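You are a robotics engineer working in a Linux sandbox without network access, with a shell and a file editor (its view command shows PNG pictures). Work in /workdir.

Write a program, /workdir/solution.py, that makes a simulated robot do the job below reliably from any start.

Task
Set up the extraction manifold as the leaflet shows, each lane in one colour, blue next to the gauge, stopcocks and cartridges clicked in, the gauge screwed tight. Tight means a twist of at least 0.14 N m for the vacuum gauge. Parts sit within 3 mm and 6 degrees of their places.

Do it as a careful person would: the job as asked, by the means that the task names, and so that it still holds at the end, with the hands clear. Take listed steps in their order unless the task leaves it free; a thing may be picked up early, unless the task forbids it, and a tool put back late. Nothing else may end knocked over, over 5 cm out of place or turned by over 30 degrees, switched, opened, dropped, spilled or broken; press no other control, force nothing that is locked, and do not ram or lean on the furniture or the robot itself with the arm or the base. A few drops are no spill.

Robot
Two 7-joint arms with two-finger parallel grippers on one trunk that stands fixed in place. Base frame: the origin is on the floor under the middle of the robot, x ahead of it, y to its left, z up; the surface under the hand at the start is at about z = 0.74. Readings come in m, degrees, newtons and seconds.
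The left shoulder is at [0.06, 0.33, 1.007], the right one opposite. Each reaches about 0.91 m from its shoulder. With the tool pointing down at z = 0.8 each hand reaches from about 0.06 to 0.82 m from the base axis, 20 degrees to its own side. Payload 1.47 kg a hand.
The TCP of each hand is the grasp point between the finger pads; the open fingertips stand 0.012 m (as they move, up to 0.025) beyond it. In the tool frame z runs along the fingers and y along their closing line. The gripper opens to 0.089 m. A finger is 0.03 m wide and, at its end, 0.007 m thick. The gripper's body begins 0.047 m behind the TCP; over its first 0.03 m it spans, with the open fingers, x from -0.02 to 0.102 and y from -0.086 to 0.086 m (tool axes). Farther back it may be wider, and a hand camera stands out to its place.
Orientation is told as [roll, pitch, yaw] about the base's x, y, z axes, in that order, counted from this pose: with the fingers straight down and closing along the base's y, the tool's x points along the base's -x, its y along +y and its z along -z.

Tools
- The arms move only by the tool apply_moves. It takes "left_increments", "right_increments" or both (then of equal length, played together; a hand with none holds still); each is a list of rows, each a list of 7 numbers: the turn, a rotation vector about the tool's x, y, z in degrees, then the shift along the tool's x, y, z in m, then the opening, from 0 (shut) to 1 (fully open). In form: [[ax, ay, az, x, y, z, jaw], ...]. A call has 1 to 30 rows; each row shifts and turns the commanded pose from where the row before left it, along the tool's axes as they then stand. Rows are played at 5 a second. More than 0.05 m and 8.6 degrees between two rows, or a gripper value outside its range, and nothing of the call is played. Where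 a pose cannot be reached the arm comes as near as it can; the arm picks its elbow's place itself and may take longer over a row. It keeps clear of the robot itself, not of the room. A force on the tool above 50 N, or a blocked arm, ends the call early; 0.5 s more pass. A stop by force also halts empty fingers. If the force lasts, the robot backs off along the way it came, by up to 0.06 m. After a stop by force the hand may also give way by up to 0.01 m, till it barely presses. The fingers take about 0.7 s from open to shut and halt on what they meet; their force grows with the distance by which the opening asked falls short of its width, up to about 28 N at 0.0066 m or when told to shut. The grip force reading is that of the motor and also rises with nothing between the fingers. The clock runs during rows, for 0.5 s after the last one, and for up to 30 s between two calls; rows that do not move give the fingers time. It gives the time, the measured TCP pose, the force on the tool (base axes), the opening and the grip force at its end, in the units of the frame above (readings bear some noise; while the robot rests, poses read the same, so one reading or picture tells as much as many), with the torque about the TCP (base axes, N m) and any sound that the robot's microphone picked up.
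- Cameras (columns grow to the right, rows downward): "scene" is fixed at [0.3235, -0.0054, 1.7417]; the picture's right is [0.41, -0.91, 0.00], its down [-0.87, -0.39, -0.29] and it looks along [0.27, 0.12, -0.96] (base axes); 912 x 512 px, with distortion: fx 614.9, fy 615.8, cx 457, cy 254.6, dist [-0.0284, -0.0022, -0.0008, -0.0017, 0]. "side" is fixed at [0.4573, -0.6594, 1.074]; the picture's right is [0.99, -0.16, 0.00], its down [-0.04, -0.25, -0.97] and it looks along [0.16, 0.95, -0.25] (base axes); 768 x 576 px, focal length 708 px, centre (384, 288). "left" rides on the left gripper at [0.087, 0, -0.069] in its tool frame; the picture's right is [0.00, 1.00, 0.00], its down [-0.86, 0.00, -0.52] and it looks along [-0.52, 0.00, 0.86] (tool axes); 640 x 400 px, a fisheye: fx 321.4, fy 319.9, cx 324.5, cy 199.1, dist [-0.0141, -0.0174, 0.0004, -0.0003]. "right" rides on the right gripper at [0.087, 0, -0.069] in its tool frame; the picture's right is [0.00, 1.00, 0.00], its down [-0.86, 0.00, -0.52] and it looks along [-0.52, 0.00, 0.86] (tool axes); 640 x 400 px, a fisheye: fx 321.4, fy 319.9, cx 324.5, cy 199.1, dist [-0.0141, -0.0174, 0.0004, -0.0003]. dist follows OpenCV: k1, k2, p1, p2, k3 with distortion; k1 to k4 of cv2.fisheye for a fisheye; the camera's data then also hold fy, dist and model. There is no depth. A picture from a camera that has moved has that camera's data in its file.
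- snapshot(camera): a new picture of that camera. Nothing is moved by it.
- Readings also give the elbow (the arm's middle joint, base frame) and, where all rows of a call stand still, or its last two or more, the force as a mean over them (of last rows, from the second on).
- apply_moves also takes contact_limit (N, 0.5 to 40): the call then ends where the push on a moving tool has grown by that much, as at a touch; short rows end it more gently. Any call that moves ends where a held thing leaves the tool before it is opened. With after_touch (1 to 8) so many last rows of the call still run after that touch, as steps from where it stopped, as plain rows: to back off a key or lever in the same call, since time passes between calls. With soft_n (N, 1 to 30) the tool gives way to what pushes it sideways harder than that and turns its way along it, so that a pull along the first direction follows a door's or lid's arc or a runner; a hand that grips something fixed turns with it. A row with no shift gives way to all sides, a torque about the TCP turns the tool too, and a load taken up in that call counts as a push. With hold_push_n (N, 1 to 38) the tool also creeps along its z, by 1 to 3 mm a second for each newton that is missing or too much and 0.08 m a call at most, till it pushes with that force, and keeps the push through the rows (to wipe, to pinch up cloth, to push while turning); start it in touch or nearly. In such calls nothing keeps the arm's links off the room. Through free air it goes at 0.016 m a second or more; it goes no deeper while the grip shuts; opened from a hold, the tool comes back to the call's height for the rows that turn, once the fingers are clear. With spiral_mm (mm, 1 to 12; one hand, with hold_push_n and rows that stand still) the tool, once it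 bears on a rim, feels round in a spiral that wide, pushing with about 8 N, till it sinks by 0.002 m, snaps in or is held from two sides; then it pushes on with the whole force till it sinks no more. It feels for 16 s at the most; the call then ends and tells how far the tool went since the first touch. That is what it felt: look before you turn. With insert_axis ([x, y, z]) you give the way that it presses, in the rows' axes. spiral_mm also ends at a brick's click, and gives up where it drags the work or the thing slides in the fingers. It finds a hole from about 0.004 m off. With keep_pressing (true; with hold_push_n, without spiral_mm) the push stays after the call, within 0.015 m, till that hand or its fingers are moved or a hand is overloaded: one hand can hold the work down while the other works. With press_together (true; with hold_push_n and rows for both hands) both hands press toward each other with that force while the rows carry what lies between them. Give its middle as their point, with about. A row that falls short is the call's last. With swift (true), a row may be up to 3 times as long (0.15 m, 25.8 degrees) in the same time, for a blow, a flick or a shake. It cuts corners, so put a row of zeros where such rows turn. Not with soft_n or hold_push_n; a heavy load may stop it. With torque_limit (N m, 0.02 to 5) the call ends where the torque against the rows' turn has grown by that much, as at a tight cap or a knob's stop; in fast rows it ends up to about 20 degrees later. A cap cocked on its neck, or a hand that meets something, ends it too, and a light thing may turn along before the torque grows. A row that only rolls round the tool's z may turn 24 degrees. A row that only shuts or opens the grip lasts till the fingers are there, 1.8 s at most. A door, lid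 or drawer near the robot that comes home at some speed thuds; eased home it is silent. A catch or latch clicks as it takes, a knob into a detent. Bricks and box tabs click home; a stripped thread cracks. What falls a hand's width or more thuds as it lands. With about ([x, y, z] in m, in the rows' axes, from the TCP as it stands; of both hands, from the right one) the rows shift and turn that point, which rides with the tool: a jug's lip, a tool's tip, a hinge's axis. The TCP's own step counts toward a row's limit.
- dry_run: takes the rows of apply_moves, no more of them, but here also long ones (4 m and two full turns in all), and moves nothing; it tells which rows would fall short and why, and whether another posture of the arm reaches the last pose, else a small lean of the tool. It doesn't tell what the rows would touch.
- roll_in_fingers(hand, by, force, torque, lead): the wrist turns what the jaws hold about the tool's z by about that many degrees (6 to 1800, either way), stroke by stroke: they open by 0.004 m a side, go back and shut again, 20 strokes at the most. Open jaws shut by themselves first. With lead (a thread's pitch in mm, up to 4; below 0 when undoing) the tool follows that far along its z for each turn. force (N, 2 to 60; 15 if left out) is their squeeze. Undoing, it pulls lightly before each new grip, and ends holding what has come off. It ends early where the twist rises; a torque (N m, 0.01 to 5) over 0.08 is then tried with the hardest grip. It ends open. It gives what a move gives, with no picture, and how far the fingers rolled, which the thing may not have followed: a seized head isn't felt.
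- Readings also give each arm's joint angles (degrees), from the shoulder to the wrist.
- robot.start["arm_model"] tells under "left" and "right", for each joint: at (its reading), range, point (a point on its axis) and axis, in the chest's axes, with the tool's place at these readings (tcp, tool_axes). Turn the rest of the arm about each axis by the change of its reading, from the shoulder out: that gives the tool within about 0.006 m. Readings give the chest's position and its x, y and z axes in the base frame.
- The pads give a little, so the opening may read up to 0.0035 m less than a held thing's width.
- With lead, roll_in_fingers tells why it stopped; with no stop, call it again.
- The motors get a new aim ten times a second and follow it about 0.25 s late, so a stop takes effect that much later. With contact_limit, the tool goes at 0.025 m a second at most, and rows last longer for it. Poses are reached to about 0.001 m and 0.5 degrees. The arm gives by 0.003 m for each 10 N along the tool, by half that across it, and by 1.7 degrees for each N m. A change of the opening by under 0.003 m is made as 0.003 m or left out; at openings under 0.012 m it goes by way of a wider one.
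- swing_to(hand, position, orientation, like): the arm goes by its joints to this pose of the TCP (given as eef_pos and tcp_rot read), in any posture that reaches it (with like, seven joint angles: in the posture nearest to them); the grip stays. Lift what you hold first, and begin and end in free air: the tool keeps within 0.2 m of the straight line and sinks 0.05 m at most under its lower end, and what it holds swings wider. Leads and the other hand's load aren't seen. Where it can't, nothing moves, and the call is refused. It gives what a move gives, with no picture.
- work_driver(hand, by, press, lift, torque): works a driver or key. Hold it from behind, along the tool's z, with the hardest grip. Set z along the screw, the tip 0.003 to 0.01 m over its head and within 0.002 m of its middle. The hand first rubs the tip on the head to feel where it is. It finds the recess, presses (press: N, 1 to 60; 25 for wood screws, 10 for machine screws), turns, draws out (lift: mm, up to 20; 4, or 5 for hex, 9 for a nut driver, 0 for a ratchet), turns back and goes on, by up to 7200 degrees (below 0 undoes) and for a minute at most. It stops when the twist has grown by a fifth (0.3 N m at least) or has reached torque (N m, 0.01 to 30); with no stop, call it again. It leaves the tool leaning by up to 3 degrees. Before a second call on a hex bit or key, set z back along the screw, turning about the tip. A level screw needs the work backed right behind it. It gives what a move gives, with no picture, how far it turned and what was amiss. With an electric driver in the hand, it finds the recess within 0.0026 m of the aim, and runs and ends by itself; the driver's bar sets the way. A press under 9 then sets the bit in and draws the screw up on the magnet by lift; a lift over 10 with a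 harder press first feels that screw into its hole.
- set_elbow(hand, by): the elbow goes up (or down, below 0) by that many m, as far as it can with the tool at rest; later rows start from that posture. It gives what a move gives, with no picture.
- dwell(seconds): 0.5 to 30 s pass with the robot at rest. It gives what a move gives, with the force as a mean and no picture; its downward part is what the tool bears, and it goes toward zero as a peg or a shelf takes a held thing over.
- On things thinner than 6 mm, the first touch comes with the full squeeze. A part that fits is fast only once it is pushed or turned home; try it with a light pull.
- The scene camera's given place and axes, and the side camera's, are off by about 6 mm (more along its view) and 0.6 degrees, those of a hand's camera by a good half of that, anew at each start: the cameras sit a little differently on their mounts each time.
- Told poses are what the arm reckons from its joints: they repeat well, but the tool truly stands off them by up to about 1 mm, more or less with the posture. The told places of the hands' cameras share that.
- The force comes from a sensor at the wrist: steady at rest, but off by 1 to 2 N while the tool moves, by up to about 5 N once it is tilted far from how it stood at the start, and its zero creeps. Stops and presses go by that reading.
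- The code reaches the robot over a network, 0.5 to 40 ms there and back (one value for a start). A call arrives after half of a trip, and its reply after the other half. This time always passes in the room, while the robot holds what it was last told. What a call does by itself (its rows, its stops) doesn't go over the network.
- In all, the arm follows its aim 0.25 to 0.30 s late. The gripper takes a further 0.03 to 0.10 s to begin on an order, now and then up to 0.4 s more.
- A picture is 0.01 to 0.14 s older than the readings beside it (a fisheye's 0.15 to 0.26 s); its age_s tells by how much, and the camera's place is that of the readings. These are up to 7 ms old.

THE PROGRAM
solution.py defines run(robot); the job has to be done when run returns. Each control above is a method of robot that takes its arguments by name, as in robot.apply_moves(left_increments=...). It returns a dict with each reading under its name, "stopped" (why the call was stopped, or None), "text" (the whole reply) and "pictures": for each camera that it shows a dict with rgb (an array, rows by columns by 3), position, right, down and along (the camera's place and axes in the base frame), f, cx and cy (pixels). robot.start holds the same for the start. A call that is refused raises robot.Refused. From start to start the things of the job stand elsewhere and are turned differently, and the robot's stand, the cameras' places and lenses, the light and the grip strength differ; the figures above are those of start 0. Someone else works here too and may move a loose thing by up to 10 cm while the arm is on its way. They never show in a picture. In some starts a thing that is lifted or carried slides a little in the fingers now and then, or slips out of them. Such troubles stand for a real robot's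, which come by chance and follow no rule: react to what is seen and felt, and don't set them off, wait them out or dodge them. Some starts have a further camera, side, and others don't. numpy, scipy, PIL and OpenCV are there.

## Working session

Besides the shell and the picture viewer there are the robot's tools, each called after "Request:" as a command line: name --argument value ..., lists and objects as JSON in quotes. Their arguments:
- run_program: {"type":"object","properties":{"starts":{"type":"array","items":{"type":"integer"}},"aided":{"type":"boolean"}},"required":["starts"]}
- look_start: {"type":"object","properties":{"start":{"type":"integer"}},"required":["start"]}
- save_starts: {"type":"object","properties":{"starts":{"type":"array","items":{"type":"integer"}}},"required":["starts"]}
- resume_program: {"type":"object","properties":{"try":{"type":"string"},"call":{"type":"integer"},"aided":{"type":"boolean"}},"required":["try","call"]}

Start 0 reads:
clock: 0.0
left_eef_pos: [0.399, 0.2345, 1.0886]
left_tcp_rot: [0.0, 0.0, 0.1]
left_ft_force: [0.0, 0.0, 0.0]
left_torque: [0.0, 0.0, 0.0]
left_grip_width: 0.0889
left_finger_force: 0.0
left_joint angles: [35.8, -25.4, -15.4, 120.4, -6.6, 84.2, -157.5]
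left_elbow: [0.003, 0.3882, 1.293]
right_eef_pos: [0.4373, -0.1525, 1.0329]
right_tcp_rot: [0.1, -0.1, 0.1]
right_ft_force: [0.0, 0.0, 0.0]
right_torque: [0.0, 0.0, 0.0]
right_grip_width: 0.0889
right_finger_force: 0.1
right_joint angles: [83.2, -20.2, -50.2, 118.4, -15.9, 75.3, -141.1]
right_elbow: [0.0919, -0.4039, 1.2941]
chest position: [-0.0001, 0.0001, 1.0069]
chest axes: [[1.0, 0.0004, 0.0], [-0.0004, 1.0, 0.0], [0.0, 0.0, 1.0]]
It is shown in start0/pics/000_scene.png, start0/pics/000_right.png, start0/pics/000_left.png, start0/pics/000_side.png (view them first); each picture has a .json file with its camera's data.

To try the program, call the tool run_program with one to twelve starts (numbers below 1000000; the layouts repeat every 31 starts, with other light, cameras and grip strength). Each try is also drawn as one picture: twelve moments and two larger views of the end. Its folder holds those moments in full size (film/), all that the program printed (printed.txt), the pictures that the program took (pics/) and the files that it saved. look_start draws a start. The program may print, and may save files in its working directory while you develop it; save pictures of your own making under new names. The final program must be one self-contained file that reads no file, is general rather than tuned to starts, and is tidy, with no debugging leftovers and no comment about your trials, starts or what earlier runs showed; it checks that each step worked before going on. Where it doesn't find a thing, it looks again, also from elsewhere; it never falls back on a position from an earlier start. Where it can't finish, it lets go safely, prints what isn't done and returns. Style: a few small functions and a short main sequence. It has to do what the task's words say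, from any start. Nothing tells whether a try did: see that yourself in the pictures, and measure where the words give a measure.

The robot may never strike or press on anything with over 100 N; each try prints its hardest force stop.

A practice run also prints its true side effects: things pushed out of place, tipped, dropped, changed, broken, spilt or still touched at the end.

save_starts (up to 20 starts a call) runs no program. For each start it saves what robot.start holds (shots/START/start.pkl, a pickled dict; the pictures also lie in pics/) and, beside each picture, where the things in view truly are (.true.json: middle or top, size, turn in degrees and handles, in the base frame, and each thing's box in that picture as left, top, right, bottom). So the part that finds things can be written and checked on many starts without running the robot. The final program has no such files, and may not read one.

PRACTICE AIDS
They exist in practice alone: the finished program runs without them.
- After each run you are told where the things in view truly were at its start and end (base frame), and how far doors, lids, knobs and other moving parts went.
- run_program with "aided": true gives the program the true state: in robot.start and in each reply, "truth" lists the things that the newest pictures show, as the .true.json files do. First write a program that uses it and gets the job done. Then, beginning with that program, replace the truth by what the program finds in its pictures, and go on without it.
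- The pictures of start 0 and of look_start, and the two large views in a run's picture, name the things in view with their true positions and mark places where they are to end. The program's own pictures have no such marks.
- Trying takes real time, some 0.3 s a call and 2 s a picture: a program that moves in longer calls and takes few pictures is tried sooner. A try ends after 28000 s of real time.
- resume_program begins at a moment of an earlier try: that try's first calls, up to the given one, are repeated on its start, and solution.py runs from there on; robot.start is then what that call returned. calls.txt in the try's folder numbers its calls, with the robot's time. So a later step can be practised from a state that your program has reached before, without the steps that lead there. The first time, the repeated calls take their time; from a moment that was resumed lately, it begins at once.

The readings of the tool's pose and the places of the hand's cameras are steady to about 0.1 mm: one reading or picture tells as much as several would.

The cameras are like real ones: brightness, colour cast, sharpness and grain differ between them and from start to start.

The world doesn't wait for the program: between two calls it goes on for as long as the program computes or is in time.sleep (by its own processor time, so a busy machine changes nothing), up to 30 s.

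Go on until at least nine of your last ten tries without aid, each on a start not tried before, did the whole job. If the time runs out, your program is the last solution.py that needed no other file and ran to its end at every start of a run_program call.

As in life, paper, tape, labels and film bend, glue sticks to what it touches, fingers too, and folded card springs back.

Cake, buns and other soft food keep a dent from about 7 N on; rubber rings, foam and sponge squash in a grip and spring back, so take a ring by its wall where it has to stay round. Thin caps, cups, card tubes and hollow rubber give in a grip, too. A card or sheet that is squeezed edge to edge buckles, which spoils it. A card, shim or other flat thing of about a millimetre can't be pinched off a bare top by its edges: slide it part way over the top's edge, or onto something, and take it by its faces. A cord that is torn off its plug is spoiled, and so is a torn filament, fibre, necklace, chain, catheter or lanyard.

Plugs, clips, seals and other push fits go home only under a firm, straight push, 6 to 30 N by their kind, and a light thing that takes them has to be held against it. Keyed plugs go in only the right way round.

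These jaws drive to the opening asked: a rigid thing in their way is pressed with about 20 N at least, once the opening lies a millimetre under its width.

```bash
cd /workdir; ls -laR . | head -50; cat start0/pics/*.json; nproc; free -g; python3 -c "import cv2, scipy, numpy; print(cv2.__version__, scipy.__version__, numpy.__version__)"; pip list 2>/dev/null
```

```text
.:
total 16
drwxr-xr-x  4 agent agent 4096 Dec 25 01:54 .
drwxr-xr-x 22 root  root  4096 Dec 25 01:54 ..
drwxr-xr-x  2 agent agent 4096 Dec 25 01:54 pics
drwxr-xr-x  3 agent agent 4096 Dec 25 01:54 start0

./pics:
total 8
drwxr-xr-x 2 agent agent 4096 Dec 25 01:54 .
drwxr-xr-x 4 agent agent 4096 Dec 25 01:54 ..

./start0:
total 12
drwxr-xr-x 3 agent agent 4096 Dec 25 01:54 .
drwxr-xr-x 4 agent agent 4096 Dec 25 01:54 ..
drwxr-xr-x 2 agent agent 4096 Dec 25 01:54 pics

./start0/pics:
total 1956
drwxr-xr-x 2 agent agent   4096 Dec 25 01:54 .
drwxr-xr-x 3 agent agent   4096 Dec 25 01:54 ..
-rw-r--r-- 1 agent agent    268 Jan  1  1970 000_left.json
-rw-r--r-- 1 agent agent 330294 Jan  1  1970 000_left.png
-rw-r--r-- 1 agent agent    270 Jan  1  1970 000_right.json
-rw-r--r-- 1 agent agent 373459 Jan  1  1970 000_right.png
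-rw-r--r-- 1 agent agent    280 Jan  1  1970 000_scene.json
-rw-r--r-- 1 agent agent 632896 Jan  1  1970 000_scene.png
-rw-r--r-- 1 agent agent    198 Jan  1  1970 000_side.json
-rw-r--r-- 1 agent agent 633872 Jan  1  1970 000_side.png
{"position": [0.3119, 0.2347, 1.1583], "right": [-0.0006, 1.0, -0.0], "down": [0.8548, 0.0006, 0.519], "along": [0.519, 0.0003, -0.8548], "f": 321.4, "cx": 324.5, "cy": 199.1, "fy": 319.9, "dist": [-0.0141, -0.0174, 0.0004, -0.0003], "model": "fisheye", "age_s": 0.23}{"position": [0.3514, -0.1521, 1.1006], "right": [-0.0006, 1.0, 0.0008], "down": [0.8541, 0.0001, 0.52], "along": [0.52, 0.0009, -0.8541], "f": 321.4, "cx": 324.5, "cy": 199.1, "fy": 319.9, "dist": [-0.0141, -0.0174, 0.0004, -0.0003], "model": "fisheye", "age_s": 0.199}{"position": [0.3235, -0.0054, 1.7417], "right": [0.4088, -0.9126, 0.0], "down": [-0.8726, -0.3909, -0.2929], "along": [0.2673, 0.1197, -0.9561], "f": 614.9, "cx": 457.0, "cy": 254.6, "fy": 615.8, "dist": [-0.0284, -0.0022, -0.0008, -0.0017, 0], "model": "radial", "age_s": 0.101}{"position": [0.4573, -0.6594, 1.074], "right": [0.9864, -0.1645, 0.0], "down": [-0.0414, -0.2484, -0.9678], "along": [0.1592, 0.9546, -0.2518], "f": 707.8, "cx": 384.0, "cy": 288.0, "age_s": 0.132}2
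               total        used        free      shared  buff/cache   available
Mem:               3           0           3           0           0           3
Swap:              0           0           0
4.12.0 1.16.1 2.3.5
```

View /workdir/start0/pics/000_scene.png

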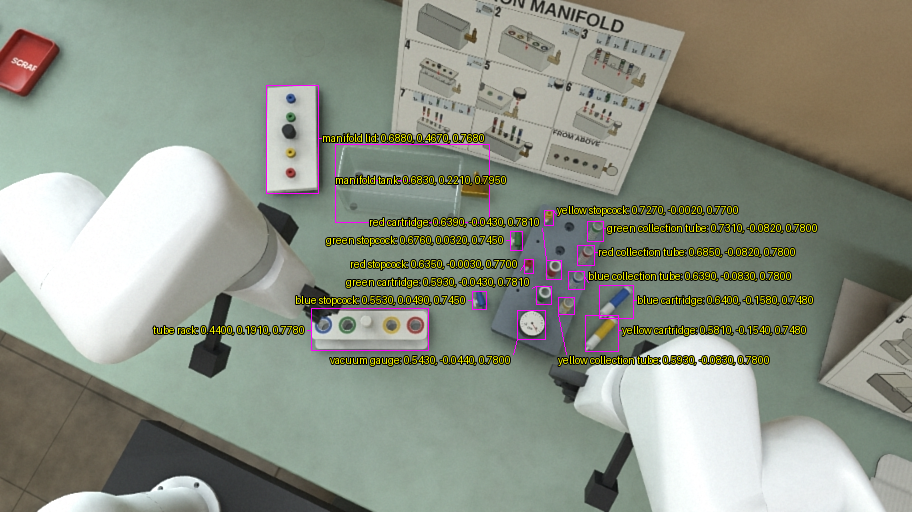

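View /workdir/start0/pics/000_right.png

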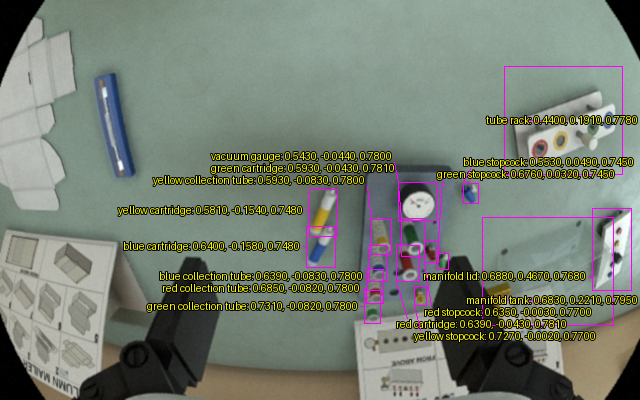

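View /workdir/start0/pics/000_left.png

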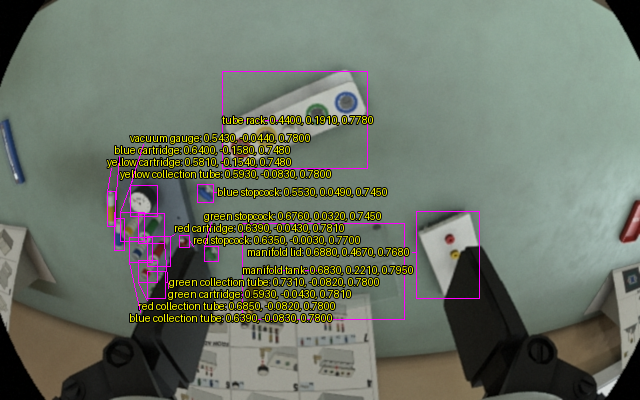

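View /workdir/start0/pics/000_side.png

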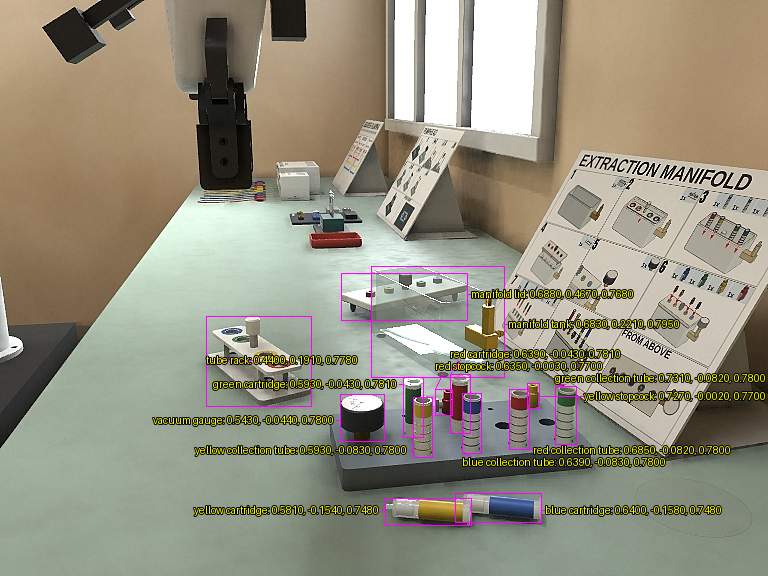

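Request:
save_starts --starts '[0,1,2,3,4,5,6,7,8,9,10,11,12,13,14,15,16,17,18,19]'

```text
shots/0: start.pkl, pics/000_scene.true.json, pics/000_right.true.json, pics/000_left.true.json, pics/000_side.true.json
shots/1: start.pkl, pics/000_scene.true.json, pics/000_right.true.json, pics/000_left.true.json, pics/000_side.true.json
shots/2: start.pkl, pics/000_scene.true.json, pics/000_right.true.json, pics/000_left.true.json, pics/000_side.true.json
shots/3: start.pkl, pics/000_scene.true.json, pics/000_right.true.json, pics/000_left.true.json, pics/000_side.true.json
shots/4: start.pkl, pics/000_scene.true.json, pics/000_right.true.json, pics/000_left.true.json, pics/000_side.true.json
shots/5: start.pkl, pics/000_scene.true.json, pics/000_right.true.json, pics/000_left.true.json, pics/000_side.true.json
shots/6: start.pkl, pics/000_scene.true.json, pics/000_right.true.json, pics/000_left.true.json, pics/000_side.true.json
shots/7: start.pkl, pics/000_scene.true.json, pics/000_right.true.json, pics/000_left.true.json, pics/000_side.true.json
shots/8: start.pkl, pics/000_scene.true.json, pics/000_right.true.json, pics/000_left.true.json, pics/000_side.true.json
shots/9: start.pkl, pics/000_scene.true.json, pics/000_right.true.json, pics/000_left.true.json, pics/000_side.true.json
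shots/10: start.pkl, pics/000_scene.true.json, pics/000_right.true.json, pics/000_left.true.json, pics/000_side.true.json
shots/11: start.pkl, pics/000_scene.true.json, pics/000_right.true.json, pics/000_left.true.json, pics/000_side.true.json
shots/12: start.pkl, pics/000_scene.true.json, pics/000_right.true.json, pics/000_left.true.json, pics/000_side.true.json
shots/13: start.pkl, pics/000_scene.true.json, pics/000_right.true.json, pics/000_left.true.json, pics/000_side.true.json
shots/14: start.pkl, pics/000_scene.true.json, pics/000_right.true.json, pics/000_left.true.json, pics/000_side.true.json
shots/15: start.pkl, pics/000_scene.true.json, pics/000_right.true.json, pics/000_left.true.json, pics/000_side.true.json
shots/16: start.pkl, pics/000_scene.true.json, pics/000_right.true.json, pics/000_left.true.json, pics/000_side.true.json
shots/17: start.pkl, pics/000_scene.true.json, pics/000_right.true.json, pics/000_left.true.json, pics/000_side.true.json
shots/18: start.pkl, pics/000_scene.true.json, pics/000_right.true.json, pics/000_left.true.json, pics/000_side.true.json
shots/19: start.pkl, pics/000_scene.true.json, pics/000_right.true.json, pics/000_left.true.json, pics/000_side.true.json
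```

```bash
cd /workdir; ls shots/0 shots/0/pics; cat shots/0/pics/000_scene.true.json; python3 -c "
import pickle
d=pickle.load(open('shots/0/start.pkl','rb'))
for k,v in d.items():
    if k=='pictures':
        for c,p in v.items(): print(c,{a:(b if a!='rgb' else b.shape) for a,b in p.items()})
    else: print(k,repr(v))
"
```

```text
shots/0:
pics
start.pkl

shots/0/pics:
000_left.json
000_left.png
000_left.true.json
000_right.json
000_right.png
000_right.true.json
000_scene.json
000_scene.png
000_scene.true.json
000_side.json
000_side.png
000_side.true.json
{"time_s": 0.0, "things": [{"name": "manifold tank", "centre": [0.683, 0.221, 0.795], "size": [0.246, 0.084, 0.111], "yaw": -73.0, "tilt": 0, "foot_top_z": [0.74, 0.851], "box": [335, 144, 489, 222]}, {"name": "tube rack", "centre": [0.44, 0.191, 0.778], "size": [0.183, 0.067, 0.076], "yaw": 114.0, "tilt": 0, "foot_top_z": [0.74, 0.816], "box": [311, 308, 428, 350]}, {"name": "manifold lid", "centre": [0.688, 0.467, 0.768], "size": [0.204, 0.088, 0.056], "yaw": 28.0, "tilt": 0, "foot_top_z": [0.74, 0.796], "box": [266, 85, 318, 193]}, {"name": "red collection tube", "centre": [0.685, -0.082, 0.78], "size": [0.016, 0.016, 0.068], "yaw": 90.0, "tilt": 0, "foot_top_z": [0.746, 0.814], "box": [577, 245, 594, 265]}, {"name": "yellow collection tube", "centre": [0.593, -0.083, 0.78], "size": [0.016, 0.016, 0.068], "yaw": 90.0, "tilt": 0, "foot_top_z": [0.746, 0.814], "box": [558, 297, 574, 314]}, {"name": "green collection tube", "centre": [0.731, -0.082, 0.78], "size": [0.016, 0.016, 0.068], "yaw": 90.0, "tilt": 0, "foot_top_z": [0.746, 0.814], "box": [587, 221, 603, 241]}, {"name": "blue collection tube", "centre": [0.639, -0.083, 0.78], "size": [0.016, 0.016, 0.068], "yaw": 90.0, "tilt": 0, "foot_top_z": [0.746, 0.814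], "box": [568, 271, 584, 289]}, {"name": "red stopcock", "centre": [0.635, -0.003, 0.77], "size": [0.013, 0.02, 0.031], "yaw": -90.0, "tilt": 0, "foot_top_z": [0.755, 0.786], "box": [524, 259, 533, 273]}, {"name": "red cartridge", "centre": [0.639, -0.043, 0.781], "size": [0.019, 0.019, 0.07], "yaw": 90.0, "tilt": 0, "foot_top_z": [0.746, 0.816], "box": [546, 260, 561, 279]}, {"name": "yellow stopcock", "centre": [0.727, -0.002, 0.77], "size": [0.013, 0.02, 0.031], "yaw": -90.0, "tilt": 0, "foot_top_z": [0.755, 0.786], "box": [544, 210, 553, 225]}, {"name": "yellow cartridge", "centre": [0.581, -0.154, 0.748], "size": [0.019, 0.019, 0.07], "yaw": 67.0, "tilt": 89, "foot_top_z": [0.735, 0.761], "box": [585, 315, 618, 351]}, {"name": "green stopcock", "centre": [0.676, 0.032, 0.745], "size": [0.013, 0.02, 0.031], "yaw": 114.0, "tilt": 90, "foot_top_z": [0.736, 0.755], "box": [510, 231, 522, 250]}, {"name": "green cartridge", "centre": [0.593, -0.043, 0.781], "size": [0.019, 0.019, 0.07], "yaw": 90.0, "tilt": 0, "foot_top_z": [0.746, 0.816], "box": [536, 286, 551, 304]}, {"name": "blue stopcock", "centre": [0.553, 0.049, 0.745], "size": [0.013, 0.02, 0.031], "yaw": 129.0, "tilt": 90, "foot_top_z": [0.736, 0.755], "box": [472, 291, 486, 309]}, {"name": "blue cartridge", "centre": [0.64, -0.158, 0.748], "size": [0.019, 0.019, 0.07], "yaw": -104.0, "tilt": 88, "foot_top_z": [0.736, 0.761], "box": [599, 285, 633, 318]}, {"name": "vacuum gauge", "centre": [0.543, -0.044, 0.78], "size": [0.042, 0.042, 0.036], "yaw": -90.0, "tilt": 0, "foot_top_z": [0.762, 0.798], "box": [517, 310, 545, 339]}]}stopped None
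text 'clock: 0.0\nleft_eef_pos: [0.399, 0.2345, 1.0886]\nleft_tcp_rot: [0.0, 0.0, 0.1]\nleft_ft_force: [0.0, 0.0, 0.0]\nleft_torque: [0.0, 0.0, 0.0]\nleft_grip_width: 0.0889\nleft_finger_force: 0.0\nleft_joint angles: [35.8, -25.4, -15.4, 120.4, -6.6, 84.2, -157.5]\nleft_elbow: [0.003, 0.3882, 1.293]\nright_eef_pos: [0.4373, -0.1525, 1.0329]\nright_tcp_rot: [0.1, -0.1, 0.1]\nright_ft_force: [0.0, 0.0, 0.0]\nright_torque: [0.0, 0.0, 0.0]\nright_grip_width: 0.0889\nright_finger_force: 0.1\nright_joint angles: [83.2, -20.2, -50.2, 118.4, -15.9, 75.3, -141.1]\nright_elbow: [0.0919, -0.4039, 1.2941]\nchest position: [-0.0001, 0.0001, 1.0069]\nchest axes: [[1.0, 0.0004, 0.0], [-0.0004, 1.0, 0.0], [0.0, 0.0, 1.0]]'
clock 0.0
left_eef_pos [0.399, 0.2345, 1.0886]
left_tcp_rot [0.0, 0.0, 0.1]
left_ft_force [0.0, 0.0, 0.0]
left_torque [0.0, 0.0, 0.0]
left_grip_width 0.0889
left_finger_force 0.0
left_joint angles [35.8, -25.4, -15.4, 120.4, -6.6, 84.2, -157.5]
left_elbow [0.003, 0.3882, 1.293]
right_eef_pos [0.4373, -0.1525, 1.0329]
right_tcp_rot [0.1, -0.1, 0.1]
right_ft_force [0.0, 0.0, 0.0]
right_torque [0.0, 0.0, 0.0]
right_grip_width 0.0889
right_finger_force 0.1
right_joint angles [83.2, -20.2, -50.2, 118.4, -15.9, 75.3, -141.1]
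right_elbow [0.0919, -0.4039, 1.2941]
chest position [-0.0001, 0.0001, 1.0069]
chest axes [[1.0, 0.0004, 0.0], [-0.0004, 1.0, 0.0], [0.0, 0.0, 1.0]]
scene {'position': array([ 0.3235, -0.0054,  1.7417]), 'right': array([ 0.4088, -0.9126,  0.    ]), 'down': array([-0.8726, -0.3909, -0.2929]), 'along': array([ 0.2673,  0.1197, -0.9561]), 'f': 614.9, 'cx': 457.0, 'cy': 254.6, 'fy': 615.8, 'dist': array([-0.0284, -0.0022, -0.0008, -0.0017,  0.    ]), 'model': 'radial', 'age_s': 0.101, 'rgb': (512, 912, 3)}
right {'position': array([ 0.3514, -0.1521,  1.1006]), 'right': array([-6.e-04,  1.e+00,  8.e-04]), 'down': array([8.541e-01, 1.000e-04, 5.200e-01]), 'along': array([ 0.52  ,  0.0009, -0.8541]), 'f': 321.4, 'cx': 324.5, 'cy': 199.1, 'fy': 319.9, 'dist': array([-0.0141, -0.0174,  0.0004, -0.0003]), 'model': 'fisheye', 'age_s': 0.199, 'rgb': (400, 640, 3)}
left {'position': array([0.3119, 0.2347, 1.1583]), 'right': array([-6.e-04,  1.e+00, -0.e+00]), 'down': array([8.548e-01, 6.000e-04, 5.190e-01]), 'along': array([ 5.190e-01,  3.000e-04, -8.548e-01]), 'f': 321.4, 'cx': 324.5, 'cy': 199.1, 'fy': 319.9, 'dist': array([-0.0141, -0.0174,  0.0004, -0.0003]), 'model': 'fisheye', 'age_s': 0.23, 'rgb': (400, 640, 3)}
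side {'position': array([ 0.4573, -0.6594,  1.074 ]), 'right': array([ 0.9864, -0.1645,  0.    ]), 'down': array([-0.0414, -0.2484, -0.9678]), 'along': array([ 0.1592,  0.9546, -0.2518]), 'f': 707.8, 'cx': 384.0, 'cy': 288.0, 'age_s': 0.132, 'rgb': (576, 768, 3)}
arm_model {'left': {'at': [35.77, -25.39, -15.45, 120.44, -6.6, 84.15, -157.53], 'range': [[-175.0, 175.0], [-116.0, 118.0], [-175.0, 175.0], [-3.0, 181.0], [-175.0, 175.0], [-95.0, 178.0], [-175.0, 175.0]], 'point': [[0.06, 0.33, 0.0], [0.06, 0.33, 0.0], [-0.0419, 0.4034, 0.2647], [0.0033, 0.3881, 0.2864], [0.3289, 0.2633, 0.3282], [0.3289, 0.2633, 0.3282], [0.3992, 0.2343, 0.2313]], 'axis': [[0.0, 0.0, -1.0], [0.5846, 0.8113, 0.0], [0.3479, -0.2506, -0.9034], [0.3682, 0.9227, -0.1142], [-0.9196, 0.3796, 0.1014], [0.3815, 0.9244, 0.0002], [-0.0005, -0.0001, 1.0]], 'slides': [False, False, False, False, False, False, False], 'tcp': [0.3993, 0.2343, 0.0815], 'tool_axes': [[-1.0, -0.0006, -0.0005], [-0.0006, 1.0, 0.0001], [0.0005, 0.0001, -1.0]]}, 'right': {'at': [83.21, -20.19, -50.22, 118.36, -15.92, 75.33, -141.13], 'range': [[-175.0, 175.0], [-116.0, 118.0], [-175.0, 175.0], [-3.0, 181.0], [-175.0, 175.0], [-95.0, 178.0], [-175.0, 175.0]], 'point': [[0.06, -0.33, 0.0], [0.06, -0.33, 0.0], [0.048, -0.4304, 0.275], [0.0918, -0.4039, 0.2866], [0.3778, -0.2005, 0.2726], [0.3778, -0.2005, 0.2726], [0.4371, -0.1527, 0.1757]], 'axis': [[0.0, 0.0, 1.0], [-0.993, 0.1182, 0.0], [-0.0408, -0.3428, 0.9385], [-0.5502, 0.7918, 0.2653], [0.7533, 0.6077, -0.2515], [-0.6279, 0.7783, -0.0002], [0.0015, 0.001, -1.0]], 'slides': [False, False, False, False, False, False, False], 'tcp': [0.4373, -0.1526, 0.0259], 'tool_axes': [[-1.0, -0.0005, -0.0015], [-0.0005, 1.0, 0.001], [0.0015, 0.001, -1.0]]}}
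```

Request:
save_starts --starts '[20,21,22,23,24,25,26,27,28,29,30]'

```text
shots/20: start.pkl, pics/000_scene.true.json, pics/000_right.true.json, pics/000_left.true.json, pics/000_side.true.json
shots/21: start.pkl, pics/000_scene.true.json, pics/000_right.true.json, pics/000_left.true.json, pics/000_side.true.json
shots/22: start.pkl, pics/000_scene.true.json, pics/000_right.true.json, pics/000_left.true.json, pics/000_side.true.json
shots/23: start.pkl, pics/000_scene.true.json, pics/000_right.true.json, pics/000_left.true.json, pics/000_side.true.json
shots/24: start.pkl, pics/000_scene.true.json, pics/000_right.true.json, pics/000_left.true.json, pics/000_side.true.json
shots/25: start.pkl, pics/000_scene.true.json, pics/000_right.true.json, pics/000_left.true.json, pics/000_side.true.json
shots/26: start.pkl, pics/000_scene.true.json, pics/000_right.true.json, pics/000_left.true.json, pics/000_side.true.json
shots/27: start.pkl, pics/000_scene.true.json, pics/000_right.true.json, pics/000_left.true.json, pics/000_side.true.json
shots/28: start.pkl, pics/000_scene.true.json, pics/000_right.true.json, pics/000_left.true.json, pics/000_side.true.json
shots/29: start.pkl, pics/000_scene.true.json, pics/000_right.true.json, pics/000_left.true.json, pics/000_side.true.json
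shots/30: start.pkl, pics/000_scene.true.json, pics/000_right.true.json, pics/000_left.true.json, pics/000_side.true.json
```

```bash
cd /workdir; mkdir -p dev view; cat > dev/mont.py <<'E'
import cv2, numpy as np, sys
def mont(files, cols, out, scale=1.0, labels=None):
    ims=[cv2.imread(f) if isinstance(f,str) else f for f in files]
    ims=[cv2.resize(i,None,fx=scale,fy=scale,interpolation=cv2.INTER_CUBIC if scale>1 else cv2.INTER_AREA) for i in ims]
    h=max(i.shape[0] for i in ims); w=max(i.shape[1] for i in ims)
    rows=(len(ims)+cols-1)//cols
    M=np.zeros((rows*h,cols*w,3),np.uint8)
    for k,i in enumerate(ims):
        r,c=divmod(k,cols); M[r*h:r*h+i.shape[0],c*w:c*w+i.shape[1]]=i
        if labels: cv2.putText(M,str(labels[k]),(c*w+4,r*h+18),0,0.6,(0,255,255),2)
    cv2.imwrite(out,M)
E
python3 -c "
import sys; sys.path.insert(0,'dev')
from mont import *
for j in range(4):
    s=list(range(j*8,min(31,j*8+8)))
    mont([f'shots/{i}/pics/000_scene.png' for i in s],2,f'view/sc{j}.png',0.95,s)
i=cv2.imread('shots/0/pics/000_side.png')[140:460,480:]
cv2.imwrite('view/a.png',cv2.resize(i,None,fx=4,fy=4,interpolation=cv2.INTER_CUBIC))
i=cv2.imread('shots/0/pics/000_scene.png')[0:200,380:700]
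cv2.imwrite('view/b.png',cv2.resize(i,None,fx=5,fy=5,interpolation=cv2.INTER_CUBIC))
"
```

```text
(no output)
```

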